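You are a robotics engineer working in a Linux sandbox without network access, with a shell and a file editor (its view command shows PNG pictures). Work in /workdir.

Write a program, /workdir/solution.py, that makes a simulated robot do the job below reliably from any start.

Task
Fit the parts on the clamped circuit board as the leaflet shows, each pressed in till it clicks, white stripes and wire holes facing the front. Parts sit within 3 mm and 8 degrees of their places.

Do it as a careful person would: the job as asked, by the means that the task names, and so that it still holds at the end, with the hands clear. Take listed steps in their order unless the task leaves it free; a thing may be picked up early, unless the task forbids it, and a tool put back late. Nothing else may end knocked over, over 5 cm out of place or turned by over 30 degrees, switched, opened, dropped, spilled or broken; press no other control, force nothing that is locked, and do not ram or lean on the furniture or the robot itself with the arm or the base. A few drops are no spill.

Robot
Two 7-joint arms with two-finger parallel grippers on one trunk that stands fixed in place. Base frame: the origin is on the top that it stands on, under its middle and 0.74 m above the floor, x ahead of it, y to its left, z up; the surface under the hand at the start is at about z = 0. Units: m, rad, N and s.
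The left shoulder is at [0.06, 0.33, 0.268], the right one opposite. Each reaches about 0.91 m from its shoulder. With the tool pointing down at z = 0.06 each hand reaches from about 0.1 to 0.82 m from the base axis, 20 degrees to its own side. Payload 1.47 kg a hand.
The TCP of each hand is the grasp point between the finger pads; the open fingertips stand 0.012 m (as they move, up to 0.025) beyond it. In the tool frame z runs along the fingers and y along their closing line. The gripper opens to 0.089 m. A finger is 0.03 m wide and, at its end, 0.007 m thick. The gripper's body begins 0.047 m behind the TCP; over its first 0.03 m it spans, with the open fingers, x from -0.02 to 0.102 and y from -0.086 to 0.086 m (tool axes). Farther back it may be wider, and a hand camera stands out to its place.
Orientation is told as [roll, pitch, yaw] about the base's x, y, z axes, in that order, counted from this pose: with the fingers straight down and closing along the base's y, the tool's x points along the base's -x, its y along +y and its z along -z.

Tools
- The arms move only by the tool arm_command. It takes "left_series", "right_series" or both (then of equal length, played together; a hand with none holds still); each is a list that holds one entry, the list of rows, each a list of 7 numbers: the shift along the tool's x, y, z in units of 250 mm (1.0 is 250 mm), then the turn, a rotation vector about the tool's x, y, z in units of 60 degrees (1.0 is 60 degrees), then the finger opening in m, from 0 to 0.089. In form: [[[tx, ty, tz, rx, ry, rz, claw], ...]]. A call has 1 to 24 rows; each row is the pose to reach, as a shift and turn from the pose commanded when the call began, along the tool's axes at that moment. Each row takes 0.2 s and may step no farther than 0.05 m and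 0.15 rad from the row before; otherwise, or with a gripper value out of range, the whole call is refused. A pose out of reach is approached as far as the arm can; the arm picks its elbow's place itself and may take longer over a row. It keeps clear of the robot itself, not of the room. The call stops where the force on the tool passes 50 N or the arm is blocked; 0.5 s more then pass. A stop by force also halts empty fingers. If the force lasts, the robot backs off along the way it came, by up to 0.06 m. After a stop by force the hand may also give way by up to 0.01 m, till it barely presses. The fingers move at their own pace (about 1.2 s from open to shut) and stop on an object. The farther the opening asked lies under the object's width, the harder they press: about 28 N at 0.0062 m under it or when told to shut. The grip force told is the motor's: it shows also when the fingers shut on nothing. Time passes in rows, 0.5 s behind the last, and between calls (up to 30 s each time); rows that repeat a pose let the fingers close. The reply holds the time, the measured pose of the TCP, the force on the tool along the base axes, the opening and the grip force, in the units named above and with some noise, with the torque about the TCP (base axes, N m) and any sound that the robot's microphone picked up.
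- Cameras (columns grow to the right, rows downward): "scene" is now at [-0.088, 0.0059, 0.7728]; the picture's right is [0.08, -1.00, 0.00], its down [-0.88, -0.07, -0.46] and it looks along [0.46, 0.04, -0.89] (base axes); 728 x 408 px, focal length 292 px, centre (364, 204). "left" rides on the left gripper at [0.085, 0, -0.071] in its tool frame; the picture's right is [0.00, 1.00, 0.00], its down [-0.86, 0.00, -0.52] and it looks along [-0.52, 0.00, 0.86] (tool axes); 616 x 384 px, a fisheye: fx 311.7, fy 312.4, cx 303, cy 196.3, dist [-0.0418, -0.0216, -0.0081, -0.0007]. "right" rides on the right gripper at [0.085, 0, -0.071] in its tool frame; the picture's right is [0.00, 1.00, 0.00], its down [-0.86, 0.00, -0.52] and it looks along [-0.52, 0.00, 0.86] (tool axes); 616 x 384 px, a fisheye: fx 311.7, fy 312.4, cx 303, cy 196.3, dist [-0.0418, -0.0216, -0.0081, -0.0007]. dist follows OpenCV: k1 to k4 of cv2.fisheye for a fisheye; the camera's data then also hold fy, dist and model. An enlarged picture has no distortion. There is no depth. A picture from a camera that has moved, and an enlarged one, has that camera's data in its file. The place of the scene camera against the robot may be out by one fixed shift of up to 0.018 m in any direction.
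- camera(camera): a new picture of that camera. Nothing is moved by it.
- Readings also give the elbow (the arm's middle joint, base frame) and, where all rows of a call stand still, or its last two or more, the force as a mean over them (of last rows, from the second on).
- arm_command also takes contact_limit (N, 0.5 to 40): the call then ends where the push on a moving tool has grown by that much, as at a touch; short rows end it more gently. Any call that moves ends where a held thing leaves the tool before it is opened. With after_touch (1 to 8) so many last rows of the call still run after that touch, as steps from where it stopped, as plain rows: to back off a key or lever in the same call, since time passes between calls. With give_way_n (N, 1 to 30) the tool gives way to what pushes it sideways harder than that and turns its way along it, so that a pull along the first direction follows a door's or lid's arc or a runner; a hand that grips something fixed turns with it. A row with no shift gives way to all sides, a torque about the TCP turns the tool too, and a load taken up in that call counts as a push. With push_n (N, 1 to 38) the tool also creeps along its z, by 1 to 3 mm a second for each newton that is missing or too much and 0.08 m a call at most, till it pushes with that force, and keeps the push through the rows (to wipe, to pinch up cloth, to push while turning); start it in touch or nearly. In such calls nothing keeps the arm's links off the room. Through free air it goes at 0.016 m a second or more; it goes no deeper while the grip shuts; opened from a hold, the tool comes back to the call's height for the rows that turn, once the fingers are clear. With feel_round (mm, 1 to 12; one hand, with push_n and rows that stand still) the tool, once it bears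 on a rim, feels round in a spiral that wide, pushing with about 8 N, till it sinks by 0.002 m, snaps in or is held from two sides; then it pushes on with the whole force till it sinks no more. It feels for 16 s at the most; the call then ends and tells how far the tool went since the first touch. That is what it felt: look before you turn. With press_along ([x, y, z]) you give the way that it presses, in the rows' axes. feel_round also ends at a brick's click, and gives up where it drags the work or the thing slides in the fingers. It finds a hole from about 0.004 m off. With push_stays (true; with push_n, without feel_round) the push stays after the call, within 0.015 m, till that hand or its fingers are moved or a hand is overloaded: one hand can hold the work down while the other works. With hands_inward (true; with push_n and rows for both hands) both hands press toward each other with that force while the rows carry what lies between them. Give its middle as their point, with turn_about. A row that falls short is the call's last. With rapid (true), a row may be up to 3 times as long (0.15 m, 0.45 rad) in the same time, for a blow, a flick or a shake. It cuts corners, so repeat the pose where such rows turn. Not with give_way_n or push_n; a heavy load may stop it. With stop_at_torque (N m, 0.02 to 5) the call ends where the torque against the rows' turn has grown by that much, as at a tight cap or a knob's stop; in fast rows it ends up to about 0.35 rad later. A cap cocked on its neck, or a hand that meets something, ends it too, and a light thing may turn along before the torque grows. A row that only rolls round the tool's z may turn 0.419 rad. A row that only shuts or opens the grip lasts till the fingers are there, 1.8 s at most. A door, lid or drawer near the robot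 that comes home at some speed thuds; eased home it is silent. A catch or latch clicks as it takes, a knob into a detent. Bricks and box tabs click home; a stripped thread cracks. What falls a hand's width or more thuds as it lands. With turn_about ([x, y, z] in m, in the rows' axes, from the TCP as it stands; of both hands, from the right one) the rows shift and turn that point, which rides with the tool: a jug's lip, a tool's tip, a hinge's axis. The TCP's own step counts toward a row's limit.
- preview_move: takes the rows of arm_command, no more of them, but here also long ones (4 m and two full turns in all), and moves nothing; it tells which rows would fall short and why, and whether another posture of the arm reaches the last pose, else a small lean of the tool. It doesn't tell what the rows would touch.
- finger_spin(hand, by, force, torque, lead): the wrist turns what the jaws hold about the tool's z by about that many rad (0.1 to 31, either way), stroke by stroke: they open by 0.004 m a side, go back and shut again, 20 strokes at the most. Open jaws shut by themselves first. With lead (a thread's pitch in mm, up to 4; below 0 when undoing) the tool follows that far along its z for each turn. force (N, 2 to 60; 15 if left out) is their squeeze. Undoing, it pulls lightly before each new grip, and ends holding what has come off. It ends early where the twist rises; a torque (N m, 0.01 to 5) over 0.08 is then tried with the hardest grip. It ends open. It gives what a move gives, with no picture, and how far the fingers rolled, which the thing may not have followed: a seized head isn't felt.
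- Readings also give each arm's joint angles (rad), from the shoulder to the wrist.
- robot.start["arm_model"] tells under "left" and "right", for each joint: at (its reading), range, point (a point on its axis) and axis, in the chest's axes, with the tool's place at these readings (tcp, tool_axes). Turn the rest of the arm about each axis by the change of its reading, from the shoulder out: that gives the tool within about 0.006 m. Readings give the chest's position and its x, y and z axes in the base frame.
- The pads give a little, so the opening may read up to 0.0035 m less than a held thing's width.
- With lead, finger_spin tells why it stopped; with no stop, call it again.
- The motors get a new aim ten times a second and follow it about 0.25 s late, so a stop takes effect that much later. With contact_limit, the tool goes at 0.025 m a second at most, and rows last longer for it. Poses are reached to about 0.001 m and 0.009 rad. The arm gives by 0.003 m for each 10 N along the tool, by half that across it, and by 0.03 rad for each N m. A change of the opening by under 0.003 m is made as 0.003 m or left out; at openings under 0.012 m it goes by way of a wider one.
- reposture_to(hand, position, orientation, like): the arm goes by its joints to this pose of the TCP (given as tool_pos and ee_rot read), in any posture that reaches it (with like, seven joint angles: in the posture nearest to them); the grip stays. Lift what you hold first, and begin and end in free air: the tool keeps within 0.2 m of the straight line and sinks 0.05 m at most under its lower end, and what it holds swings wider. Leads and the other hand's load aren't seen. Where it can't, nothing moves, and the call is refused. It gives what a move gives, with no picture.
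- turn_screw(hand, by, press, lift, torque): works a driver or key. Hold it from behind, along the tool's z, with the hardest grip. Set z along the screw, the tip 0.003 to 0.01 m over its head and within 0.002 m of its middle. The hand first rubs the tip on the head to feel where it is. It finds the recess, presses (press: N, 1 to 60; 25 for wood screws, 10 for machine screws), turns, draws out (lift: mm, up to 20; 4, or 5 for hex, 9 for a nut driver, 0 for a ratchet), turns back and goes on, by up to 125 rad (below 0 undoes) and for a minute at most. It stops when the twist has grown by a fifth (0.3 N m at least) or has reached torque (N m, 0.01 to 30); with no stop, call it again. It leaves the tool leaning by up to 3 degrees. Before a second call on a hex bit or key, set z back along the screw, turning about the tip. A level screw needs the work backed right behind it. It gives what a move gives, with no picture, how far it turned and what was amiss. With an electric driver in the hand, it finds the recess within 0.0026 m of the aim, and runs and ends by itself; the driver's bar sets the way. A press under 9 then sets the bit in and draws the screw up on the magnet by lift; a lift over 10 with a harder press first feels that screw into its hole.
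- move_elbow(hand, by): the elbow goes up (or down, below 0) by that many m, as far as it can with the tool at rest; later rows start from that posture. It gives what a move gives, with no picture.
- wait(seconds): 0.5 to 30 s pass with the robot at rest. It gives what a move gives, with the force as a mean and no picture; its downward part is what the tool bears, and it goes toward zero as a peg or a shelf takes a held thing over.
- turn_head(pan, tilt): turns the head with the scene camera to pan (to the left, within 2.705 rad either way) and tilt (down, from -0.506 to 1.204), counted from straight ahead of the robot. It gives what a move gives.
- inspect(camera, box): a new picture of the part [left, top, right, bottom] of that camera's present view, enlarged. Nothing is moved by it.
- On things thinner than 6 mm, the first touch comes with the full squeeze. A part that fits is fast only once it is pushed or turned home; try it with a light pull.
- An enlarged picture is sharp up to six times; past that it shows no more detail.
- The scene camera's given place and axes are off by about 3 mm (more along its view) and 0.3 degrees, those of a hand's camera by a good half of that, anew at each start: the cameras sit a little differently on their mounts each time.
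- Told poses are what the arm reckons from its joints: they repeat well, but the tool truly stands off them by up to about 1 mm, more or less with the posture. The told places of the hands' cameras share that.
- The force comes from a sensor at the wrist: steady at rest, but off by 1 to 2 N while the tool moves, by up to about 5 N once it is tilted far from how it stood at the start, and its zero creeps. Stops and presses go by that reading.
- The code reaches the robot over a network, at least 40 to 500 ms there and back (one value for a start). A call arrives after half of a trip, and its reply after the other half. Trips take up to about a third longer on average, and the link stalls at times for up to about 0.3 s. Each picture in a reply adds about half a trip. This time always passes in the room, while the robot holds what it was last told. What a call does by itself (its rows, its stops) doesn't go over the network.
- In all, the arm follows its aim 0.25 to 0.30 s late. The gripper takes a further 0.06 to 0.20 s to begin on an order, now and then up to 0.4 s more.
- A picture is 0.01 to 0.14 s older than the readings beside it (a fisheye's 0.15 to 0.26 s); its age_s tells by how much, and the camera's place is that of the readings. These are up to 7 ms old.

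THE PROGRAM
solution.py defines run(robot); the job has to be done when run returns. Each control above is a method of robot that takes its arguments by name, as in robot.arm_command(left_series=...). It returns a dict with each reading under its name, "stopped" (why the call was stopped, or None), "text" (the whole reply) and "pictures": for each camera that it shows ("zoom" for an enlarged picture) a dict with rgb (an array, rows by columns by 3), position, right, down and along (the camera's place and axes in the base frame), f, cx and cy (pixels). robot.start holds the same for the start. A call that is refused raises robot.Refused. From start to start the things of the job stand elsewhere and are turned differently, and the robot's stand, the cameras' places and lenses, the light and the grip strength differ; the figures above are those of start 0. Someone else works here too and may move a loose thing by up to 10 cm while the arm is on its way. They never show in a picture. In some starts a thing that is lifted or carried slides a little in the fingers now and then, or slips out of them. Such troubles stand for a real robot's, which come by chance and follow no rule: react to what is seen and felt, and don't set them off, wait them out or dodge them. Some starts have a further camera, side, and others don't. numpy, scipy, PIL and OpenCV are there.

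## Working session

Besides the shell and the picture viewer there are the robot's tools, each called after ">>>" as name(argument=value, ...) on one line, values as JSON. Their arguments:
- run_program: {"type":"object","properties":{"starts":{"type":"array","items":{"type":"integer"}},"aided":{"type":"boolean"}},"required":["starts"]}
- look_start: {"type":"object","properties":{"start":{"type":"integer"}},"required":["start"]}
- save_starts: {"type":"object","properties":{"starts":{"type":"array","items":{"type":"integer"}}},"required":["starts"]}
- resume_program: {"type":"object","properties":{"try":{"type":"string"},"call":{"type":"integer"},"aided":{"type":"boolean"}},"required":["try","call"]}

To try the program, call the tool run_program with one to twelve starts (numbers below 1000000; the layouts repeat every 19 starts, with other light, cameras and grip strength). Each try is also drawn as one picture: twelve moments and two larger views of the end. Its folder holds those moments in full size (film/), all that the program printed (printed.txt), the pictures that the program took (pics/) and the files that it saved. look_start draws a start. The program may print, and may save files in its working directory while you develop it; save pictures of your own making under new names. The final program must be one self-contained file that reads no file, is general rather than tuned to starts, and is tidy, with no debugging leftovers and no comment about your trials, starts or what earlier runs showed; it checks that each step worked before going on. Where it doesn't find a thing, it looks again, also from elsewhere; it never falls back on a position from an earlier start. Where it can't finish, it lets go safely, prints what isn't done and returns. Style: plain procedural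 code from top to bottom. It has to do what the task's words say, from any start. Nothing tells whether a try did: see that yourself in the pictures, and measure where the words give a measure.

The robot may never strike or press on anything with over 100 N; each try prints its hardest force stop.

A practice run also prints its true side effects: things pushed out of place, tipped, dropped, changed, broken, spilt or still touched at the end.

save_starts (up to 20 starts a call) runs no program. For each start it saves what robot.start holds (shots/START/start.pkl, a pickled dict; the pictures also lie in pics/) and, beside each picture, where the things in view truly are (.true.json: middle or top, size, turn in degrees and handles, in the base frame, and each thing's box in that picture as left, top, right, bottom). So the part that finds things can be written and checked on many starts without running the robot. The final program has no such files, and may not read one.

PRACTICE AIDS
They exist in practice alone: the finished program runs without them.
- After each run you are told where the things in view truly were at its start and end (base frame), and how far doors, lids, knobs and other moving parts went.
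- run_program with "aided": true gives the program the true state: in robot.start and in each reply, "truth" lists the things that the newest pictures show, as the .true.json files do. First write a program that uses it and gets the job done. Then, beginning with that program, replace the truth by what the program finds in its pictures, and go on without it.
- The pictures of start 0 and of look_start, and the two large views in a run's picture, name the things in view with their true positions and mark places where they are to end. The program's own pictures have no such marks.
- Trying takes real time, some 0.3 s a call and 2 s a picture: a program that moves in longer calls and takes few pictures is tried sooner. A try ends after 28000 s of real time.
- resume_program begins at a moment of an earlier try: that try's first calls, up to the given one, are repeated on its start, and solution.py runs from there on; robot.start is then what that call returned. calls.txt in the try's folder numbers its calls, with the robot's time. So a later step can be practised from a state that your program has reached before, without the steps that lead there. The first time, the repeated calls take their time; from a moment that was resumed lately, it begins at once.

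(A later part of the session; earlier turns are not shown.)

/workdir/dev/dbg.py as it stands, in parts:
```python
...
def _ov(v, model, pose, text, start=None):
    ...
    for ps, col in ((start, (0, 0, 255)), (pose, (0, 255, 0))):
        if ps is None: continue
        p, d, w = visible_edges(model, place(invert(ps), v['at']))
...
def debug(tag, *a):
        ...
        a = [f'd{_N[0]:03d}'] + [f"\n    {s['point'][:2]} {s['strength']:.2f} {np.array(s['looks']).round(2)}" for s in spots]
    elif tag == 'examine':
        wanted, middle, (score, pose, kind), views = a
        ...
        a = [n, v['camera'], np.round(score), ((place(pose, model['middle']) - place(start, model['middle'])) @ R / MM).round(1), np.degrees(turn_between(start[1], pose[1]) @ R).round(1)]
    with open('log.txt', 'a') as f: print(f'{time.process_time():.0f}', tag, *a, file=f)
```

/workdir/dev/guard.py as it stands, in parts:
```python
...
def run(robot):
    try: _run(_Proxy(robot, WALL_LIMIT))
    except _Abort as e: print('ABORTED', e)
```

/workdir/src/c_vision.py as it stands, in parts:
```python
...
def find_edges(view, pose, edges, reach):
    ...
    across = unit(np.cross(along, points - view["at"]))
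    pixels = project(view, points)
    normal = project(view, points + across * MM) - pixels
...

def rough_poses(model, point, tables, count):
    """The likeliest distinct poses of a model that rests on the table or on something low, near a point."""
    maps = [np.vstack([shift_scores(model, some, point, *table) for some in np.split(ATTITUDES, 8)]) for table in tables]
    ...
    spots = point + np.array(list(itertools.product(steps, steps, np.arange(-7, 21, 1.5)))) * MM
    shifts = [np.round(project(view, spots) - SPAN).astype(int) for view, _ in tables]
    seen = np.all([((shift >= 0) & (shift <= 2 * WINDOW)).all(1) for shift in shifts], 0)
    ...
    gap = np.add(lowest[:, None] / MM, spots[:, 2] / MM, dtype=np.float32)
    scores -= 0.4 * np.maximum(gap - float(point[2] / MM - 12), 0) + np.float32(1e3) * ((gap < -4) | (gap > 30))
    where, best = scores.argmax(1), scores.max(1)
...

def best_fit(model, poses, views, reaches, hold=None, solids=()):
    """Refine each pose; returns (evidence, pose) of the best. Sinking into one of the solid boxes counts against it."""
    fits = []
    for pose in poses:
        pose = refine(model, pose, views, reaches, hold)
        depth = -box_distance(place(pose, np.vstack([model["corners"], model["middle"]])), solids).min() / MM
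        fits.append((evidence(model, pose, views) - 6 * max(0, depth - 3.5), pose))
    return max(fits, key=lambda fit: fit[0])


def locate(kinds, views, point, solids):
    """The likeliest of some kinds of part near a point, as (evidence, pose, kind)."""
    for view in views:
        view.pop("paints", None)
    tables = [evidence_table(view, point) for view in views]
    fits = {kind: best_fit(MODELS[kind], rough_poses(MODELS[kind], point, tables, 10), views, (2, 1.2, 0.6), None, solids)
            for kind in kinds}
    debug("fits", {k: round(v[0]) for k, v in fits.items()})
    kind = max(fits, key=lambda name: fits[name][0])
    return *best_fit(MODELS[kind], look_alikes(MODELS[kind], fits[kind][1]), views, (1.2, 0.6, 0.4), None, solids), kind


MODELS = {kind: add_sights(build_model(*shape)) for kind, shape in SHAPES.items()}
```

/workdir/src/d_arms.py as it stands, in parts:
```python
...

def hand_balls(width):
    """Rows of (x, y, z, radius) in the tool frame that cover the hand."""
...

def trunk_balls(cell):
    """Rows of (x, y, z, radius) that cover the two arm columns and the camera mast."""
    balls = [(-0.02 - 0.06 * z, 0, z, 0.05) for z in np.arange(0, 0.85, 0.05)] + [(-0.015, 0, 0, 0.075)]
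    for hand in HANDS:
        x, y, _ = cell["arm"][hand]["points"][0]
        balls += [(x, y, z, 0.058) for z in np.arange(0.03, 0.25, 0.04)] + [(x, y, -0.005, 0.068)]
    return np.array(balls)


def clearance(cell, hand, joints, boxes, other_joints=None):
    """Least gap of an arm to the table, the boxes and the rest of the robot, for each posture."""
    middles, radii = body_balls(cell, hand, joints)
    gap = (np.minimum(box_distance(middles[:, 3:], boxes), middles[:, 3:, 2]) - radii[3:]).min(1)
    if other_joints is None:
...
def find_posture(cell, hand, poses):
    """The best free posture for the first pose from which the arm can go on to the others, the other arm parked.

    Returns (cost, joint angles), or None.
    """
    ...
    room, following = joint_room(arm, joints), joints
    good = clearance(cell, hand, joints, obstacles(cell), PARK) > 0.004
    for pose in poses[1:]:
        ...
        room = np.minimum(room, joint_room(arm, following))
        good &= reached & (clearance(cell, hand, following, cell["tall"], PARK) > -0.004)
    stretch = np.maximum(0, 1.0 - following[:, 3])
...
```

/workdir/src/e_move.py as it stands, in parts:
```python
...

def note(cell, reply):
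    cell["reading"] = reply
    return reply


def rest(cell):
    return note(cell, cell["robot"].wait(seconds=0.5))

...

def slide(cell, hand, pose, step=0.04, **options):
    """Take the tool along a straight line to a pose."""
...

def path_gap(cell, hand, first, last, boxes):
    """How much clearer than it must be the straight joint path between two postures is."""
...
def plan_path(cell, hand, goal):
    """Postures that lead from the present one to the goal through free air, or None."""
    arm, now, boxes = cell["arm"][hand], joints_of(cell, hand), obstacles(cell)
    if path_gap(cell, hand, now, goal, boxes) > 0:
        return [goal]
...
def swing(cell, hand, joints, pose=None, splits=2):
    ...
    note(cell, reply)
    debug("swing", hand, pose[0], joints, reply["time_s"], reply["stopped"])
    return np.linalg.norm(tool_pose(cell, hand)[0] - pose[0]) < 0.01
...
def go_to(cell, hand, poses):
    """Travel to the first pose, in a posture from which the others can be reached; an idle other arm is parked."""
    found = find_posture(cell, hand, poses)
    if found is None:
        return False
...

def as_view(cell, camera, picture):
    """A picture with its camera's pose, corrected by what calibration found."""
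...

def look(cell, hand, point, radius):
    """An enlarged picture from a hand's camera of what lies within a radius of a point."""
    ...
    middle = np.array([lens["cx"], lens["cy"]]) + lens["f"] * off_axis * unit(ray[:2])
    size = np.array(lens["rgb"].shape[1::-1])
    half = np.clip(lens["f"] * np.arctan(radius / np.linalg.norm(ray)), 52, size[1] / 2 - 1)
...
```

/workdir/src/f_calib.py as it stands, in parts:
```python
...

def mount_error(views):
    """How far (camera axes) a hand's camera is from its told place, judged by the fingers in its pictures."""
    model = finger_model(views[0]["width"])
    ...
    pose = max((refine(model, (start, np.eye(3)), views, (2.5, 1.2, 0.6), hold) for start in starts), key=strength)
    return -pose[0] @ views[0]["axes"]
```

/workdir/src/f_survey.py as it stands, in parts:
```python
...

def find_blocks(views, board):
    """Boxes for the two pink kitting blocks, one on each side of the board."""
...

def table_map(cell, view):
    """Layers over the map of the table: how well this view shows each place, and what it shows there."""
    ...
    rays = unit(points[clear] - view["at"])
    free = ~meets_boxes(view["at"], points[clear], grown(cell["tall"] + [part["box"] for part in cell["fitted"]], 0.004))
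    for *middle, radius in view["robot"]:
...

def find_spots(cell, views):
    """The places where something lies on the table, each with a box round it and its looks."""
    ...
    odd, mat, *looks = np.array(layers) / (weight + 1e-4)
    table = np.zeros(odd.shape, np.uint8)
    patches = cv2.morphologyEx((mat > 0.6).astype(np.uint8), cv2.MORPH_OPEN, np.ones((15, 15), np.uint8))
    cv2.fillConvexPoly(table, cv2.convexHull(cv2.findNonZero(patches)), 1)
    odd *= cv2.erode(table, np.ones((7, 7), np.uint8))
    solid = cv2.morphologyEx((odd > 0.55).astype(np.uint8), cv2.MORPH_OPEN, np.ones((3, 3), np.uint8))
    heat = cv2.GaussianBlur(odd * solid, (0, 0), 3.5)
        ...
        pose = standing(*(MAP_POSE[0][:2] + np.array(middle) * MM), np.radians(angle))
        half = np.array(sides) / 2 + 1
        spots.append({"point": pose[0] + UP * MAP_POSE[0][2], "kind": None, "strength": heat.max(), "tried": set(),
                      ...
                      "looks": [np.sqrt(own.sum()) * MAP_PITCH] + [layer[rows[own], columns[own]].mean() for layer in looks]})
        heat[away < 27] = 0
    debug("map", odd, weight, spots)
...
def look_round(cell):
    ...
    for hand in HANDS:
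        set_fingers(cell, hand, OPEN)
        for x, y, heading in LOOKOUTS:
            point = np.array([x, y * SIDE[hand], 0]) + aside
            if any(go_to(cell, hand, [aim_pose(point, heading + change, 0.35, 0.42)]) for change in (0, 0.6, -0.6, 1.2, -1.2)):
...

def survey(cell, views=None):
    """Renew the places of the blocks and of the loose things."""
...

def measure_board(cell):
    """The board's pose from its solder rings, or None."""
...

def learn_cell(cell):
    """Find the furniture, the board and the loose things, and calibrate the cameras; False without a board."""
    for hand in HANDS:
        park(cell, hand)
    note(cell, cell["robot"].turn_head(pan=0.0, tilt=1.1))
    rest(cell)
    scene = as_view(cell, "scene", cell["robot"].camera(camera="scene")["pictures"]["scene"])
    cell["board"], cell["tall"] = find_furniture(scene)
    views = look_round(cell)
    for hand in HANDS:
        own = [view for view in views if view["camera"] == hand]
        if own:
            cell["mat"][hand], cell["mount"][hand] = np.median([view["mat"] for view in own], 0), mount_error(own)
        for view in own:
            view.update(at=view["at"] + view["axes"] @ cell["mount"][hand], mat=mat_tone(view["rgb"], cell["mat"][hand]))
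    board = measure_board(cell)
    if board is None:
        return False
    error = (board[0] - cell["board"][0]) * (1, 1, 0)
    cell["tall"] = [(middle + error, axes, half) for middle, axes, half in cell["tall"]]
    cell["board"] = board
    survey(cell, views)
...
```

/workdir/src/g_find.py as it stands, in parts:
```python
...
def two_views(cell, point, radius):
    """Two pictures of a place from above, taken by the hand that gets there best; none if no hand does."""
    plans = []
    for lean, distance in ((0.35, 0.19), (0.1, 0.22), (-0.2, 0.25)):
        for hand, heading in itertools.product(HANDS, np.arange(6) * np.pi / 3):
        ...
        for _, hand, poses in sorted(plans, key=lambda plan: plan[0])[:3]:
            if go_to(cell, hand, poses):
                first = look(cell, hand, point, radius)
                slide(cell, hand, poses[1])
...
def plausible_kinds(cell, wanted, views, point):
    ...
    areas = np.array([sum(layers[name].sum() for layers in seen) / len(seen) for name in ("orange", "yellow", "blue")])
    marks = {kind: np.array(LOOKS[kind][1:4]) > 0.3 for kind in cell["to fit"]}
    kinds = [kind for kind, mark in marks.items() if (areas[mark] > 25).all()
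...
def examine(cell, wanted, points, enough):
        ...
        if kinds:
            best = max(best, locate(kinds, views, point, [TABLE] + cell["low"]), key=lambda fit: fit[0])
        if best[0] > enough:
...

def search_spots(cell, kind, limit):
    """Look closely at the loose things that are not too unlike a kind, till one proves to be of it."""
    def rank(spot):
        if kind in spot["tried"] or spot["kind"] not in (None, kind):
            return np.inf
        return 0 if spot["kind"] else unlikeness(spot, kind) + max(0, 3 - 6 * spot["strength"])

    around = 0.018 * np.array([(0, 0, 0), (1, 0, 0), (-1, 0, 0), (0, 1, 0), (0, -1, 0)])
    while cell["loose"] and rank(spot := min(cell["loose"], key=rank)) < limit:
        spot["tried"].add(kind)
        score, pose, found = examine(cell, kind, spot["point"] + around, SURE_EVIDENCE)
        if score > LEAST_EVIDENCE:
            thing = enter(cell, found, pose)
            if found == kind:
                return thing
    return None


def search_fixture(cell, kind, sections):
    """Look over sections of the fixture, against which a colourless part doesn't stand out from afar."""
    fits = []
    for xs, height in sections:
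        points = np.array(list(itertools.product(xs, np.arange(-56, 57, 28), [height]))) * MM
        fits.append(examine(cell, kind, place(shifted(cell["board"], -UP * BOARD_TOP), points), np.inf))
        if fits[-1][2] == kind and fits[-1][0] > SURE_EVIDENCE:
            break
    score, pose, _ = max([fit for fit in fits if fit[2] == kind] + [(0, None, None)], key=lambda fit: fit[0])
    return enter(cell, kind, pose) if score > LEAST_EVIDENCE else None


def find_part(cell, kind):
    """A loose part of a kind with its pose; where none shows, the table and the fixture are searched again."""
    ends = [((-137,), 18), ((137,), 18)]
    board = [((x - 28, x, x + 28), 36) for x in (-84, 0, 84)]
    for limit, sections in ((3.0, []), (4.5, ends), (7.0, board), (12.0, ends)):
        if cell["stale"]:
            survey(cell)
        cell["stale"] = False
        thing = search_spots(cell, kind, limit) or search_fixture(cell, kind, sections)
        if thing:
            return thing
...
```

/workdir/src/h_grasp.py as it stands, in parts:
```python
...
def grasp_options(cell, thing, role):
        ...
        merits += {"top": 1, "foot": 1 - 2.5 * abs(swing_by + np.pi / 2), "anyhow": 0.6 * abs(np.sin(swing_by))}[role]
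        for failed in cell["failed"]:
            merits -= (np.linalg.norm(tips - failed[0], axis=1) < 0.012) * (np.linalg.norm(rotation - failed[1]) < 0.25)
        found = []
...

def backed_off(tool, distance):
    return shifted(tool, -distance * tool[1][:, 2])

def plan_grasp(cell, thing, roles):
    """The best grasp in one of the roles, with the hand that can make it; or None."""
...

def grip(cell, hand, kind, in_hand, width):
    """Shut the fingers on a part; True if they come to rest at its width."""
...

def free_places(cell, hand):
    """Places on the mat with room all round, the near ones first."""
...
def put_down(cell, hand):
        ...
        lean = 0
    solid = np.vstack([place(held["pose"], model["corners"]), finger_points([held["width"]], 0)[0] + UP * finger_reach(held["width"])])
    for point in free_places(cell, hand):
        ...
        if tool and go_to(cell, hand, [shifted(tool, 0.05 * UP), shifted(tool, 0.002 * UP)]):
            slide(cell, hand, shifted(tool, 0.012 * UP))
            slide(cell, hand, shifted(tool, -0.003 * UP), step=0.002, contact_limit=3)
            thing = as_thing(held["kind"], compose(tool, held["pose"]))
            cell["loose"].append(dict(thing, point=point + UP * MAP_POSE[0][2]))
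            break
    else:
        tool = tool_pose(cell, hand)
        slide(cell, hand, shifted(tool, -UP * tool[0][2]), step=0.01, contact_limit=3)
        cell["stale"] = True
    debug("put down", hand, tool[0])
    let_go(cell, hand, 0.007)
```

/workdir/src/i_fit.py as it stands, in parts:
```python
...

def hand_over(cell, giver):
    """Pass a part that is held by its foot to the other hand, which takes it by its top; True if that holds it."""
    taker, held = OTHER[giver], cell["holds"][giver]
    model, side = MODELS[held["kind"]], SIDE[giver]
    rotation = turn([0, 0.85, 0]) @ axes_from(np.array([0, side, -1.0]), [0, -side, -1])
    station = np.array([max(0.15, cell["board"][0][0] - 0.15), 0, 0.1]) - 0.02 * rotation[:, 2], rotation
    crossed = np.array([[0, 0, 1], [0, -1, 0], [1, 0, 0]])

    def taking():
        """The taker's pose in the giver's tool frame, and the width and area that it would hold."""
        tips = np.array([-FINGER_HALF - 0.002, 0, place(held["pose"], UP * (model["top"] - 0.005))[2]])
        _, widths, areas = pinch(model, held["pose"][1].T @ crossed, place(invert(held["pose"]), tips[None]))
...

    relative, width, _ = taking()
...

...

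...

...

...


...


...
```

View /workdir/pics/m.png

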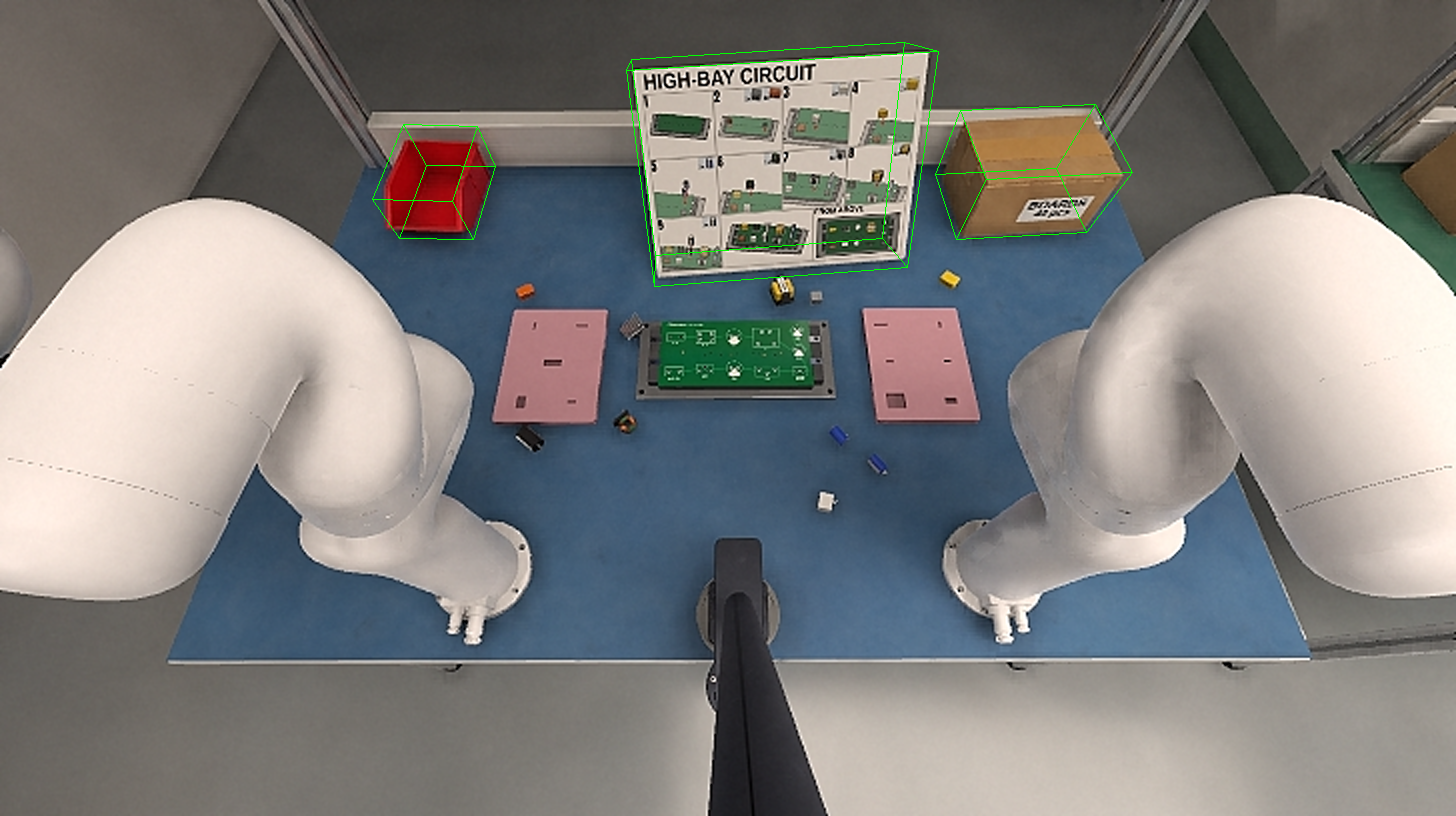

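```bash
cd /workdir; cp -r src keep/src0; python - <<'EOF'
import re
def sub(path, old, new, count=1):
    s=open(path).read(); assert old in s, (path, old[:60]); open(path,'w').write(s.replace(old,new,count))
def between(path, a, b, new):
    s=open(path).read(); i=s.index(a); j=s.index(b,i) if b else len(s); open(path,'w').write(s[:i]+new+s[j:])

# ---- vision
V='src/c_vision.py'
sub(V,'''def rough_poses(model, point, tables, count):
    """The likeliest distinct poses of a model that rests on the table or on something low, near a point."""''',
'''def rough_poses(model, point, tables, solids, count):
    """The likeliest distinct poses of a model that rests on or against the solid boxes, near a point."""''')
sub(V,'''    shifts = [np.round(project(view, spots)''','''    spots = spots[box_distance(spots, solids) > 0.002]
    if len(spots) < 500:
        return []
    shifts = [np.round(project(view, spots)''')
sub(V,'''    scores -= 0.4 * np.maximum(gap - float(point[2] / MM - 12), 0) + np.float32(1e3) * ((gap < -4) | (gap > 30))''',
'''    floor = float(point[2] / MM - 12)
    scores -= 0.4 * np.maximum(gap - floor, 0) + np.float32(1e3) * ((gap < -4) | (gap > floor + 30))''')
between(V,'def best_fit','MODELS = {','''def best_fit(model, poses, views, reaches, hold=None, solids=()):
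    """Refine each pose; returns (evidence, pose) of the best. Sinking into one of the solid boxes counts against it."""
    fits = []
    for pose in poses:
        pose = refine(model, pose, views, reaches, hold)
        depths = -box_distance(place(pose, np.vstack([model["middle"], model["corners"]])), solids) / MM
        fits.append((evidence(model, pose, views) - 6 * max(0, depths.max() - 3.5) - 200 * (depths[0] > 0), pose))
    return max(fits, key=lambda fit: fit[0], default=(-np.inf, None))


def locate(kinds, views, point, solids):
    """The likeliest of some kinds of part near a point, as (evidence, pose, kind)."""
    for view in views:
        view.pop("paints", None)
    tables = [evidence_table(view, point) for view in views]
    fits = {kind: best_fit(MODELS[kind], rough_poses(MODELS[kind], point, tables, solids, 10), views, (2, 1.2, 0.6), None, solids)
            for kind in kinds}
    debug("fits", {k: round(max(v[0], -99)) for k, v in fits.items()})
    kind = max(fits, key=lambda name: fits[name][0])
    if fits[kind][0] < 0:
        return -np.inf, None, None
    return *best_fit(MODELS[kind], look_alikes(MODELS[kind], fits[kind][1]), views, (1.2, 0.6, 0.4), None, solids), kind


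''')

# ---- arms
A='src/d_arms.py'
between(A,'def hand_balls','def trunk_balls','''def hand_balls(width, holding, tips):
    """Rows of (x, y, z, radius) in the tool frame that cover the hand; with tips, also its fingertips and their load."""
    tip, half = finger_reach(width), width / 2
    balls = [(0.091, 0, -0.081, 0.022), (0.062, 0, -0.104, 0.014), (-0.038, 0, -0.098, 0.022),
             (0, 0, -0.13, 0.047), (0, 0, -0.175, 0.047), (0, 0, -0.22, 0.052), (0, 0, -0.265, 0.05)]
    for side in (1, -1):
        balls += [(0, side * 0.022, -0.067, 0.028), (0, side * 0.018, -0.1, 0.036),
                  (0, side * (half + 0.012), tip - 0.048, 0.015), (0, side * (0.8 * half + 0.034), tip - 0.075, 0.016)]
        if tips:
            balls += [(x, side * (half + 0.005), tip - z, 0.009) for x in (-0.009, 0.009) for z in (0.007, 0.025)]
    if tips and holding:
        balls.append((0, 0, 0.026, 0.024))
    return np.array(balls)


def body_balls(cell, hand, joints, tips=True):
    """Middles and radii of the balls that cover an arm and its hand."""
    position, rotation, points, _ = forward(cell["arm"][hand], joints)
    balls = hand_balls(cell["width"][hand], cell["holds"][hand], tips)
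    shoulder, elbow, wrist = points[:, 1], points[:, 3], points[:, 5]
    links = [shoulder + (points[:, 2] - shoulder) * k for k in (0, 0.35, 0.7)]
    links += [elbow + (wrist - elbow) * k for k in (0, 0.3, 0.55, 0.8, 1)]
    middles = np.concatenate([np.stack(links, 1), position[:, None] + balls[:, :3] @ rotation.transpose(0, 2, 1)], 1)
    return middles, np.concatenate([[0.11, 0.085, 0.07, 0.1, 0.075, 0.06, 0.07, 0.075], balls[:, 3]])


''')
sub(A,'def clearance(cell, hand, joints, boxes, other_joints=None):','def clearance(cell, hand, joints, boxes, other_joints=None, tips=True):')
sub(A,'''    middles, radii = body_balls(cell, hand, joints)
    gap =''','''    middles, radii = body_balls(cell, hand, joints, tips)
    gap =''')
sub(A,'''    """The best free posture for the first pose from which the arm can go on to the others, the other arm parked.

    Returns (cost, joint angles), or None.''','''    """The best free posture for the first pose from which the arm can go on to the others, the other arm parked.

    In the later poses the fingertips may be close to things. Returns (cost, joint angles), or None.''')
sub(A,'''    good = clearance(cell, hand, joints, obstacles(cell), PARK) > 0.004''','''    boxes = obstacles(cell)
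    good = clearance(cell, hand, joints, boxes, PARK) > 0.004''')
sub(A,'''clearance(cell, hand, following, cell["tall"], PARK) > -0.004)''','''clearance(cell, hand, following, boxes, PARK, tips=False) > -0.002)''')

# ---- moving
M='src/e_move.py'
between(M,'def note','def rest','''def note(cell, reply):
    cell["reading"] = reply
    cell["width"] = {hand: reply[hand + "_width"] for hand in HANDS}
    return reply


''')
between(M,'def slide','def path_gap','''def command(cell, hand, rows, **options):
    """Play rows of a shift (m) and a turn (rad) along the tool's axes, the fingers staying as last asked."""
    rows = [(np.divide(row, [0.25] * 3 + [np.pi / 3] * 3)).tolist() + [cell["asked"][hand]] for row in rows]
    return note(cell, cell["robot"].arm_command(**{hand + "_series": [rows]}, **options))


def slide(cell, hand, pose, step=0.04, **options):
    """Take the tool along a straight line to a pose."""
    position, rotation = tool_pose(cell, hand)
    shift = rotation.T @ (pose[0] - position)
    twist = rotation.T @ turn_between(rotation, pose[1])
    count = int(np.clip(np.ceil(max(np.linalg.norm(shift) / step, np.linalg.norm(twist) / 0.14)), 1, 24))
    return command(cell, hand, np.outer(np.arange(1, count + 1) / count, np.concatenate([shift, twist])), **options)


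def backed_off(tool, distance):
    return shifted(tool, -distance * tool[1][:, 2])


def withdraw(cell, hand, distance):
    """Back the tool off along its own axis."""
    slide(cell, hand, backed_off(tool_pose(cell, hand), distance), step=0.015)


def lift(cell, hand, distance):
    slide(cell, hand, shifted(tool_pose(cell, hand), distance * UP), step=0.012)


def close_in(cell, hand, pose, distance):
    """Feel the way along the tool's axis over the last distance to a pose; False if something is in the way."""
    slide(cell, hand, backed_off(pose, distance))
    stopped = slide(cell, hand, pose, step=0.005, contact_limit=5)["stopped"]
    short = np.linalg.norm(tool_pose(cell, hand)[0] - pose[0])
    debug("close in", stopped, ((tool_pose(cell, hand)[0] - pose[0]) @ pose[1] / MM).round(1))
    if stopped:
        withdraw(cell, hand, 1.5 * MM if short < 0.003 else distance)
    elif short > MM:
        slide(cell, hand, pose)
    return not stopped or short < 0.003


def set_fingers(cell, hand, opening):
    """Drive the fingers to an opening and return the width at which they come to rest."""
    if cell["asked"][hand] != opening:
        cell["asked"][hand] = float(opening)
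        command(cell, hand, np.zeros((1, 6)))
    return cell["width"][hand]


''')
sub(M,'''    arm, now, boxes = cell["arm"][hand], joints_of(cell, hand), obstacles(cell)
''','''    arm, now, boxes = cell["arm"][hand], joints_of(cell, hand), obstacles(cell) + grown(cell["tall"], 0.015)
''')
sub(M,'''    debug("swing", hand''','''    if reply["stopped"]:
        cell["stale"] = True
    debug("swing", hand''')
between(M,'def as_view','def look(','''def as_view(picture, at, mat):
    """A picture with its camera's pose and the mat's tone in it."""
    axes = Rotation.from_matrix(np.stack([picture["right"], picture["down"], picture["along"]], 1)).as_matrix()
    return {"rgb": picture["rgb"], "at": np.array(at), "axes": axes, "f": picture["f"],
            "centre": np.array([picture["cx"], picture["cy"]]), "mat": mat_tone(picture["rgb"], mat)}


def enlarged(cell, camera, middle, half):
    """An enlarged picture of a square round a pixel, kept within the camera's view."""
    size = np.array(cell["lens"][camera]["rgb"].shape[1::-1])
    half = np.clip(half, 52, size[1] / 2 - 1)
    middle = np.clip(middle, half, size - half)
    area = np.concatenate([middle - half, middle + half]).round().astype(int).tolist()
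    return cell["robot"].inspect(camera=camera, box=area)["pictures"]["zoom"]


''')
between(M,'    size = np.array(lens["rgb"]',None,'''    picture = enlarged(cell, hand, middle, lens["f"] * np.arctan(radius / np.linalg.norm(ray)))
    view = as_view(picture, place(tool, cell["mount"][hand]), cell["mat"][hand])
    return dict(view, camera=hand, tool=tool, width=cell["width"][hand])
''')

# ---- calibration
C='src/f_calib.py'
sub(C,'''def mount_error(views):
    """How far (camera axes) a hand's camera is from its told place, judged by the fingers in its pictures."""''','''def find_mount(views):
    """The place of a hand's camera in the tool frame, judged by the fingers in its pictures."""''')
sub(C,'''    return -pose[0] @ views[0]["axes"]''','''    return views[0]["at"] - pose[0]''')

# ---- survey
S='src/f_survey.py'
between(S,'def table_map','    pixels = project(view, points)','''def map_points():
    x, y = np.meshgrid(*(np.arange(-half, half + 1, MAP_PITCH) for half in MAP_HALF))
    return place(MAP_POSE, np.stack([x, y, 0 * x], -1) * MM)


def table_map(cell, view):
    """Layers over the map of the table: how well this view shows each place, and what it shows there."""
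    points = map_points()
''')
sub(S,'''grown(cell["tall"] + [part["box"] for part in cell["fitted"]], 0.004))''','''grown(cell["tall"], 0.008) + grown(fitted_boxes(cell), 0.004))''')
sub(S,'''def find_blocks''','''def fitted_boxes(cell):
    return [part["box"] for part in cell["fitted"]]


def floor_under(cell, point):
    """Height of the table, the fixture or the block under a point."""
    column = point * (1, 1, 0) + np.outer(np.arange(25) * MM, UP)
    return column[box_distance(column, [TABLE] + cell["low"]) < 0.5 * MM, 2].max()


def find_blocks''')
between(S,'def find_spots','    table = np.zeros','''def fixture_changes(cell, view):
    """Over the map of the table: where the scene camera shows something on the fixture that was not there at first."""
    points = map_points() + 0.018 * UP
    first, pixels = cell["bare fixture"], project(view, points)
    near = box_distance(points * (1, 1, 0), fixture_boxes(cell["board"])[:1]) < 0.015
    near[near] = ~meets_boxes(view["at"], points[near], grown(fitted_boxes(cell), 0.005))
    change = sample(shades(view, 1.5), pixels) - sample(shades(first, 1.5), project(first, points))
    return near * ramp(np.linalg.norm(change - np.median(change[near], 0), axis=2), 0.15, 0.35)


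def find_spots(cell, views, changes):
    """The places where something lies on the table, each with a box round it and its looks."""
    weight, *layers = sum(table_map(cell, view) for view in views)
    odd, mat, *looks = np.array(layers) / (weight + 1e-4)
''')
sub(S,'''    odd *= cv2.erode(table, np.ones((7, 7), np.uint8))
''','''    for hand in HANDS:
        table[np.linalg.norm((map_points() - cell["arm"][hand]["points"][0])[..., :2], axis=2) < 0.078] = 0
    odd = np.maximum(odd * cv2.erode(table, np.ones((7, 7), np.uint8)), changes)
''')
between(S,'        half = np.array(sides) / 2 + 1','        heat[away < 27] = 0','''        half, floor = np.array(sides) / 2 + 1, floor_under(cell, pose[0])
        spots.append({"point": pose[0] + UP * (floor + 0.012), "kind": None, "strength": heat.max(), "tried": set(),
                      "box": box(pose, (*-half, 0), (*half, floor / MM + min(36, min(sides) + 10))),
                      "looks": [np.sqrt(own.sum()) * MAP_PITCH] + [layer[rows[own], columns[own]].mean() for layer in looks]})
''')
between(S,'def survey','def measure_board','''def view_scene(cell):
    """With both arms parked: the scene camera's picture, and an enlarged one of the fixture. Renews the furniture."""
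    for hand in HANDS:
        park(cell, hand)
    rest(cell)
    picture = cell["robot"].camera(camera="scene")["pictures"]["scene"]
    whole = as_view(picture, picture["position"] + cell["scene error"], None)
    board, cell["tall"] = find_furniture(whole)
    return board, as_view(enlarged(cell, "scene", project(whole, board[0]), 0.21 * whole["f"]), whole["at"], None)


def survey(cell, views, changes):
    """Renew the places of the blocks and of the loose things; a thing that has stayed in its place stays known."""
    for view in views:
        view["colours"] = colours(view)
    cell["low"] = fixture_boxes(cell["board"]) + find_blocks(views, cell["board"])
    earlier, cell["loose"] = cell["loose"], []
    for spot in find_spots(cell, views, changes):
        same = [thing for thing in earlier if np.linalg.norm((thing["point"] - spot["point"])[:2]) < 0.014]
        if not same:
            cell["loose"].append(dict(spot, fresh=bool(earlier)))
        elif same[0]["kind"] is None:
            cell["loose"].append(dict(spot, tried=same[0]["tried"]))
        elif not any(thing is same[0] for thing in cell["loose"]):
            cell["loose"].append(same[0])


def survey_again(cell):
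    fixture = view_scene(cell)[1]
    survey(cell, look_round(cell), fixture_changes(cell, fixture))
    cell["stale"] = False


''')
between(S,'def learn_cell',None,'''def learn_cell(cell):
    """Find the furniture, the board and the loose things, and calibrate the cameras; False without a board."""
    note(cell, cell["robot"].turn_head(pan=0.0, tilt=1.1))
    cell["board"], fixture = view_scene(cell)
    views = look_round(cell)
    for hand in HANDS:
        own = [view for view in views if view["camera"] == hand]
        if own:
            cell["mat"][hand], cell["mount"][hand] = np.median([view["mat"] for view in own], 0), find_mount(own)
        for view in own:
            view.update(at=place(view["tool"], cell["mount"][hand]), mat=mat_tone(view["rgb"], cell["mat"][hand]))
    board = measure_board(cell)
    if board is None:
        return False
    error = (board[0] - cell["board"][0]) * (1, 1, 0)
    cell["tall"] = [(middle + error, axes, half) for middle, axes, half in cell["tall"]]
    cell["board"], cell["scene error"], cell["bare fixture"] = board, error, dict(fixture, at=fixture["at"] + error)
    survey(cell, views, 0)
    debug("cell", {h: ((m - CAMERA_AT) / MM).round(1) for h, m in cell["mount"].items()}, error / MM, [(m - a[:, 0] * (h[0] - .012)) for m, a, h in cell["tall"][:1]])
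    return True
''')

# ---- finding
F='src/g_find.py'
sub(F,'''            if go_to(cell, hand, poses):
                first''','''            set_fingers(cell, hand, OPEN)
            if go_to(cell, hand, poses):
                first''')
sub(F,'''                found = find_posture(cell, hand, poses)
''','''                found = find_posture(dict(roomy, width={**cell["width"], hand: OPEN}), hand, poses)
''')
sub(F,'''    plans = []
    for lean''','''    plans, roomy = [], dict(cell, tall=grown(cell["tall"], 0.012))
    for lean''')
sub(F,'''    marks = {kind''','''    if min((1 - layers["mat"]).sum() for layers in seen) < 80:
        return []
    marks = {kind''')
sub(F,'''[TABLE] + cell["low"]), key''','''[TABLE] + cell["low"] + fitted_boxes(cell)), key''')
between(F,'def search_spots',None,'''def search_spots(cell, kind, limit):
    """Look closely at the loose things that are not too unlike a kind, till one proves to be of it."""
    def rank(spot):
        if kind in spot["tried"] or spot["kind"] not in (None, kind):
            return np.inf
        if spot["kind"]:
            return 1.0
        doubt = unlikeness(spot, kind) + max(0, 3 - 6 * spot["strength"]) + 3 * (box_distance(spot["point"], cell["tall"]) < 0.02)
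        return doubt * (0.3 if spot.get("fresh") else 1) * (0.3 if floor_under(cell, spot["point"]) > 0.02 else 1)

    around = 0.018 * np.array([(0, 0, 0), (1, 0, 0), (-1, 0, 0), (0, 1, 0), (0, -1, 0)])
    for _ in range(7):
        if cell["stale"]:
            survey_again(cell)
        spot = min(cell["loose"], key=rank, default=None)
        if spot is None or rank(spot) > limit:
            break
        expected = spot["kind"] or (not spot.get("fresh") and rank(spot) < 2)
        spot["tried"].add(kind)
        score, pose, found = examine(cell, kind, spot["point"] + around, SURE_EVIDENCE)
        if score > LEAST_EVIDENCE:
            thing = enter(cell, found, pose)
            if found == kind:
                return thing
        elif expected:
            cell["stale"] = True
    return None


def search_fixture(cell, kind, sections):
    """Look over sections of the fixture, against which a colourless part doesn't stand out from afar."""
    for xs, height in sections:
        points = np.array(list(itertools.product(xs, np.arange(-56, 57, 28), [height]))) * MM
        score, pose, found = examine(cell, kind, place(shifted(cell["board"], -UP * BOARD_TOP), points), 1.5 * SURE_EVIDENCE)
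        if score > SURE_EVIDENCE:
            thing = enter(cell, found, pose)
            if found == kind:
                return thing
    return None


def find_part(cell, kind):
    """A loose part of a kind with its pose; where none shows, the table and the fixture are searched again."""
    ends = [((-137,), 18), ((137,), 18)]
    board = [((x - 28, x, x + 28), 36) for x in (-84, 0, 84)]
    for limit, sections in ((3.5, ends), (5.0, board), (8.0, ends)):
        thing = search_spots(cell, kind, limit) or search_fixture(cell, kind, sections)
        if thing:
            return thing
        cell["stale"] = True
        if sections is board:
            cell["loose"] = []
    return None
''')

# ---- grasping
G='src/h_grasp.py'
between(G,'def backed_off','def plan_grasp','')
between(G,'def grip','def free_places','''def squared_up(model, pose, width):
    """A part's pose in the tool frame once the pads have turned its faces to them and pushed it to the middle."""
    closing = pose[1][1].copy()
    if model["round"]:
        closing[2] = 0
    else:
        closing[np.abs(closing) < np.abs(closing).max()] = 0
    rotation = turn(np.cross(pose[1] @ unit(closing), [0, 1, 0])) @ pose[1]
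    pose = place(pose, model["middle"]) - rotation @ model["middle"], rotation
    centred, widths, _ = pinch(model, rotation.T, place(invert(pose), [UP * finger_reach(width)]))
    return shifted(pose, -place(pose, centred[0]) * (0, 1, 0) * (widths[0] > 0))


def grip(cell, hand, kind, pose, width):
    """Shut the fingers on the part at a pose; True if they come to rest at its width."""
    in_hand = squared_up(MODELS[kind], compose(invert(tool_pose(cell, hand)), pose), width)
    reached = set_fingers(cell, hand, 0)
    cell["holds"][hand] = {"kind": kind, "pose": in_hand}
    debug("grip", hand, kind, round(width, 4), reached, cell["reading"][hand + "_grasp_force"])
    return width - 0.004 < reached < width + 0.0025


def still_holds(cell, hand):
    """Whether the part is still between the fingers; if not, the table has to be surveyed again."""
    if cell["holds"][hand] and cell["width"][hand] < 0.004:
        debug("LOST", hand, cell["holds"][hand]["kind"], tool_pose(cell, hand)[0])
        cell["holds"][hand], cell["stale"] = None, True
    return cell["holds"][hand] is not None


def let_go(cell, hand, opening):
    set_fingers(cell, hand, min(opening, OPEN))
    cell["holds"][hand] = None
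    withdraw(cell, hand, HOVER)


def pick(cell, thing, plan):
    """Take a part as planned, after a last look at it, and lift it; True if the hand holds it."""
    hand, model = plan["hand"], MODELS[thing["kind"]]
    grasp = compose(invert(thing["pose"]), plan["tool"])
    cell["attempted"].append((plan["tips"], plan["tool"][1]))
    set_fingers(cell, hand, plan["opening"])
    if not go_to(cell, hand, [backed_off(plan["tool"], HOVER), plan["tool"]]):
        return False
    view = look(cell, hand, thing["point"], 0.04)
    score, pose = best_fit(model, [thing["pose"]], [view], (2.5, 1.2, 0.6), stiffness(np.eye(3), (0.2, 0.2, 300), (300, 300, 30)))
    debug("last look", model, thing["pose"], pose, score, view)
    if score < 0.3 * LEAST_EVIDENCE:
        return False
    tool = shifted(plan["tool"], (compose(pose, grasp)[0] - plan["tool"][0]) * (1, 1, 0))
    if not close_in(cell, hand, tool, HOVER - 0.01):
        return False
    if not grip(cell, hand, thing["kind"], pose, plan["width"]):
        let_go(cell, hand, max(plan["opening"], cell["width"][hand] + 0.006))
        return False
    forget(cell, thing)
    lift(cell, hand, 0.06)
    return still_holds(cell, hand)


def look_in_hand(cell, hand, also=None):
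    """Measure how the part sits in the fingers. Returns the picture, which may show a further point; None if it is gone."""
    held, tool = cell["holds"][hand], tool_pose(cell, hand)
    model = MODELS[held["kind"]]
    middle = place(compose(tool, held["pose"]), model["middle"])
    view = look(cell, hand, middle if also is None else (middle + also) / 2, 0.036 if also is None else 0.048)
    if not still_holds(cell, hand):
        return None
    tool = view["tool"]
    pose = compose(tool, held["pose"])
    middle = place(pose, model["middle"])
    by_top = abs(held["pose"][1][2, 2]) > 0.7
    hold = stiffness(tool[1], (1.5, 10, 1.5), (3 if model["round"] and not by_top else 300, 3, 3 if model["round"] and by_top else 300))
    score, fitted = best_fit(model, [pose], [view], (1.5, 0.8, 0.5), hold)
    slips = [compose((middle + tool[1] @ (x, 0, z), turn(angle * tool[1][:, 1])), shifted(pose, -middle))
             for x, z, angle in itertools.product((-0.003, 0, 0.003), (-0.003, 0, 0.003, 0.006), (-0.25, 0, 0.25))]
    slipped = best_fit(model, slips, [view], (2, 1, 0.5), hold)
    debug("slipped", round(score), round(slipped[0]))
    if slipped[0] > score + 8:
        score, fitted = slipped
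    if by_top or model["round"]:
        rolls = np.arange(1, 12) * np.pi / 6 if model["round"] else [np.pi]
        rolled = best_fit(model, [compose(fitted, (np.zeros(3), turn(UP * roll))) for roll in rolls], [view], (1, 0.5), hold)
        debug("rolled", round(score), round(rolled[0]))
        if rolled[0] > score + 10:
            score, fitted = rolled
    debug("in hand", model, pose, fitted, score, view)
    held["pose"] = compose(invert(tool), fitted)
    return view


''')
sub(G,'for failed in cell["failed"]:','for place_tried, axes_tried in cell["attempted"]:')
sub(G,'''np.linalg.norm(tips - failed[0], axis=1) < 0.012) * (np.linalg.norm(rotation - failed[1]) < 0.25)''','''np.linalg.norm(tips - place_tried, axis=1) < 0.012) * (np.linalg.norm(rotation - axes_tried) < 0.25)''')
sub(G,'''    solid = np.vstack([place(held["pose"], model["corners"]), finger_points([held["width"]], 0)[0] + UP * finger_reach(held["width"])])''',
'''    width = cell["width"][hand]
    solid = np.vstack([place(held["pose"], model["corners"]), finger_points([width], 0)[0] + UP * finger_reach(width)])''')
between(G,'            slide(cell, hand, shifted(tool, 0.012 * UP))',None,'''            slide(cell, hand, shifted(tool, 0.012 * UP))
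            slide(cell, hand, shifted(tool, -0.003 * UP), step=0.003, contact_limit=4)
            cell["loose"].append(dict(as_thing(held["kind"], compose(tool, held["pose"])), point=point + 0.012 * UP))
            break
    else:
        tool = tool_pose(cell, hand)
        slide(cell, hand, shifted(tool, -UP * tool[0][2]), step=0.01, contact_limit=4)
        cell["stale"] = True
    debug("put down", hand, tool[0])
    let_go(cell, hand, width + 0.014)
''')

# ---- fitting
I='src/i_fit.py'
between(I,'def hand_over','def seat_on','''def hand_over(cell, giver):
    """Pass a part that is held by its foot to the other hand, which takes it by its top; True if that holds it."""
    taker, held = OTHER[giver], cell["holds"][giver]
    model, side = MODELS[held["kind"]], SIDE[giver]
    rotation = turn([0, 0.85, 0]) @ axes_from(np.array([0, side, -1.0]), [0, -side, -1])
    crossed = np.array([[0, 0, 1], [0, -1, 0], [1, 0, 0]])

    def taking():
        """The taker's pose in the giver's tool frame, and the width and area that it would hold."""
        tips = np.array([-FINGER_HALF - 0.002, 0, place(held["pose"], UP * (model["top"] - 0.005))[2]])
        _, widths, areas = pinch(model, held["pose"][1].T @ crossed, place(invert(held["pose"]), tips[None]))
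        width = np.clip(widths[0], 0.01, 0.05)
        return backed_off((tips, crossed), finger_reach(width)), width, areas[0]

    relative, width, _ = taking()
    set_fingers(cell, taker, width + 0.014)
    for height in (0.1, 0.125, 0.15):
        station = backed_off((np.array([max(0.15, cell["board"][0][0] - 0.15), 0, height]), rotation), 0.02)
        meeting = compose(station, relative)
        ways = {giver: [station, backed_off(station, HOVER)], taker: [backed_off(meeting, HOVER), meeting]}
        if all(find_posture(cell, hand, poses) for hand, poses in ways.items()):
            break
    if not (all(go_to(cell, hand, poses) and still_holds(cell, giver) for hand, poses in ways.items()) and look_in_hand(cell, giver)):
        return False
    relative, width, area = taking()
    debug("taking", relative[0] / MM, width, area)
    if area < 12 or held["pose"][1][0, 2] > -0.88:
        return False
    if not (close_in(cell, taker, compose(tool_pose(cell, giver), relative), 0.025) and still_holds(cell, giver)):
        withdraw(cell, taker, HOVER)
        return False
    if not grip(cell, taker, held["kind"], compose(tool_pose(cell, giver), held["pose"]), width):
        let_go(cell, taker, width + 0.02)
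        return False
    let_go(cell, giver, cell["width"][giver] + 0.014)
    park(cell, giver)
    return still_holds(cell, taker)


''')
sub(I,'''                slide(cell, hand, shifted(tool_pose(cell, hand), 0.04 * UP))
''','''                lift(cell, hand, 0.04)
''')
between(I,'def press','def standing_height','''def press(cell, hand, force, **options):
    """Push straight down with a force; True if a click was heard."""
    down = (-UP @ tool_pose(cell, hand)[1]).tolist()
    reply = command(cell, hand, np.zeros((3, 6)), push_n=force, press_along=down, **options)
    debug("press", reply["stopped"], reply.get("heard"), reply.get(f"the {hand} tool went since the first touch"), reply[hand + "_contact_force"])
    return heard_click(reply)


def heard_click(reply):
    return any(word in str(reply.get("heard")) for word in ("snap", "click"))


''')
between(I,'def push_home','def fit_part','''def push_home(cell, hand, kind, seat):
    """Press on a part's top with the shut fingertips; True if it clicks or is down."""
    rotation = axes_from(tool_pose(cell, hand)[1][:, 0], -UP)
    on_top = backed_off((seat[0] + UP * MODELS[kind]["top"], rotation), finger_reach(0))
    slide(cell, hand, backed_off(on_top, 0.03))
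    set_fingers(cell, hand, 0)
    slide(cell, hand, backed_off(on_top, 0.008))
    clicked = heard_click(slide(cell, hand, backed_off(on_top, -0.012), step=0.001, contact_limit=36))
    debug("fingertips", clicked, cell["reading"]["stopped"], (tool_pose(cell, hand)[0] - on_top[0]) / MM, cell["reading"][hand + "_contact_force"])
    withdraw(cell, hand, HOVER)
    set_fingers(cell, hand, 0.05)
    height = standing_height(cell, hand, kind, seat)
    return clicked or (height is not None and height < 0.001)


def insert(cell, hand, index):
    """Fit the held part at its place; True once it has clicked home."""
    kind = PLACES[index][0]
    for _ in range(3):
        seat = take_aim(cell, hand, index)
        if seat is None:
            return False
        blocked = slide(cell, hand, over_seat(cell, hand, seat, (PIN_LENGTH + 2) * MM), step=0.005, contact_limit=5)["stopped"]
        if not still_holds(cell, hand):
            return False
        if blocked and height_over(cell, hand, seat) > 0.011:
            cell["stale"] = True
            break
        clicked = press(cell, hand, 22, feel_round=4)
        debug("height", height_over(cell, hand, seat) / MM, (tool_pose(cell, hand)[0] - over_seat(cell, hand, seat, 0)[0]) / MM)
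        if clicked or (look_in_hand(cell, hand) and height_over(cell, hand, seat) < 0.004):
            let_go(cell, hand, cell["width"][hand] + 0.008)
            if clicked or (standing_height(cell, hand, kind, seat) is not None and push_home(cell, hand, kind, seat)):
                return True
            cell["stale"] = True
        if not still_holds(cell, hand):
            break
        lift(cell, hand, 0.012)
    lift(cell, hand, 0.04)
    return False


''')
between(I,'def fit_part',None,'''def fit_part(cell, index):
    """Find, take and fit the part for one place, beginning anew after a mishap; True if it is fitted."""
    kind, missed = PLACES[index][0], 0
    cell["to fit"] = list(dict.fromkeys(later for later, _, _ in PLACES[index:]))
    for _ in range(10):
        thing = find_part(cell, kind)
        if thing is None:
            return False
        plan = (missed % 3 < 2 and plan_grasp(cell, thing, ("top", "foot"))) or plan_grasp(cell, thing, ("anyhow",))
        debug("plan", kind, plan and {k: v for k, v in plan.items() if k != "tool"})
        if not (plan and pick(cell, thing, plan)):
            missed += 1
        elif plan["role"] != "anyhow":
            hand = plan["hand"]
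            if plan["role"] == "foot":
                hand = OTHER[hand] if hand_over(cell, hand) else None
            if hand and insert(cell, hand, index):
                cell["fitted"].append(as_thing(kind, seat_on(cell["board"], index)))
                return True
        if cell["holds"]["left"] or cell["holds"]["right"]:
            missed = 0
        for hand in HANDS:
            put_down(cell, hand)
    return False


def new_cell(robot):
    """All that the program knows; till it has looked, the whole table counts as cluttered."""
    start = robot.start
    cell = {"robot": robot, "lens": start["pictures"], "arm": {hand: read_arm(start, hand) for hand in HANDS},
            "asked": dict.fromkeys(HANDS, OPEN), "holds": dict.fromkeys(HANDS), "mount": dict.fromkeys(HANDS, CAMERA_AT),
            "mat": dict.fromkeys(HANDS), "scene error": np.zeros(3), "rounds": 0, "stale": False,
            "tall": [box(standing(0, 0), (520, -400, 0), (800, 400, 270))],
            "low": [box(standing(0, 0), (-1000, -1000, 0), (1000, 1000, 60))], "loose": [], "fitted": [], "attempted": []}
    note(cell, start)
    return cell


def fit_parts(cell):
    """Fit the parts in the leaflet's order; it ends at one that can't be fitted."""
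    for index in range(len(cell["fitted"]), len(PLACES)):
        debug("=====", index, cell)
        if not fit_part(cell, index):
            break
    for hand in HANDS:
        park(cell, hand)
    missing = [kind for kind, _, _ in PLACES[len(cell["fitted"]):]]
    print("Not done: " + ", ".join(missing) + " not fitted." if missing else "All parts are fitted and clicked home.")


def run(robot):
    cell = new_cell(robot)
    if learn_cell(cell):
        fit_parts(cell)
    else:
        print("Not done: the circuit board was not found, so no part is fitted.")
''')

D='dev/dbg.py'
sub(D,'''    elif tag == 'examine':''','''    elif tag == '=====':
        import pickle
        index, cell = a
        pickle.dump({k: v for k, v in cell.items() if k != 'robot'}, open(f'cell{index}.pkl', 'wb'))
        a = [index, PLACES[index][0], 't', cell['reading']['time_s'], 'wall', round(time.time() - cell['robot'].t0)]
        if index >= STOP_AT: raise _Abort('stop at part')
    elif tag == 'examine':''')
sub(D,'''print(f'{time.process_time():.0f}', tag''','''print(_CALL[0], tag''')
sub(D,'''    if ps is None: continue''','''    if ps is None: continue''')
sub('dev/guard.py','''    try: _run(_Proxy(robot, WALL_LIMIT))
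''','''    try:
        if RESUME and robot.start['time_s'] > 1:
            import pickle
            cell = pickle.load(open(RESUME, 'rb')); cell['robot'] = _Proxy(robot, WALL_LIMIT); note(cell, robot.start); fit_parts(cell)
        else: _run(_Proxy(robot, WALL_LIMIT))
''')
EOF
cat > build.sh <<'EOF'
#!/bin/bash
# build.sh final | build.sh WALL_LIMIT [STOP_AT [RESUME.pkl]]
cd /workdir
if [ "$1" = final ]; then cat src/*.py | grep -v '^\s*debug(' > solution.py
else { cat src/*.py dev/dbg.py dev/guard.py; echo "WALL_LIMIT, STOP_AT, RESUME = ${1:-1800}, ${2:-99}, '$3'"; } > solution.py; fi
python -c "import solution" && python -m pyflakes solution.py 2>/dev/null; wc -l solution.py
EOF
./build.sh 600 3
```

```text
1861 solution.py
```

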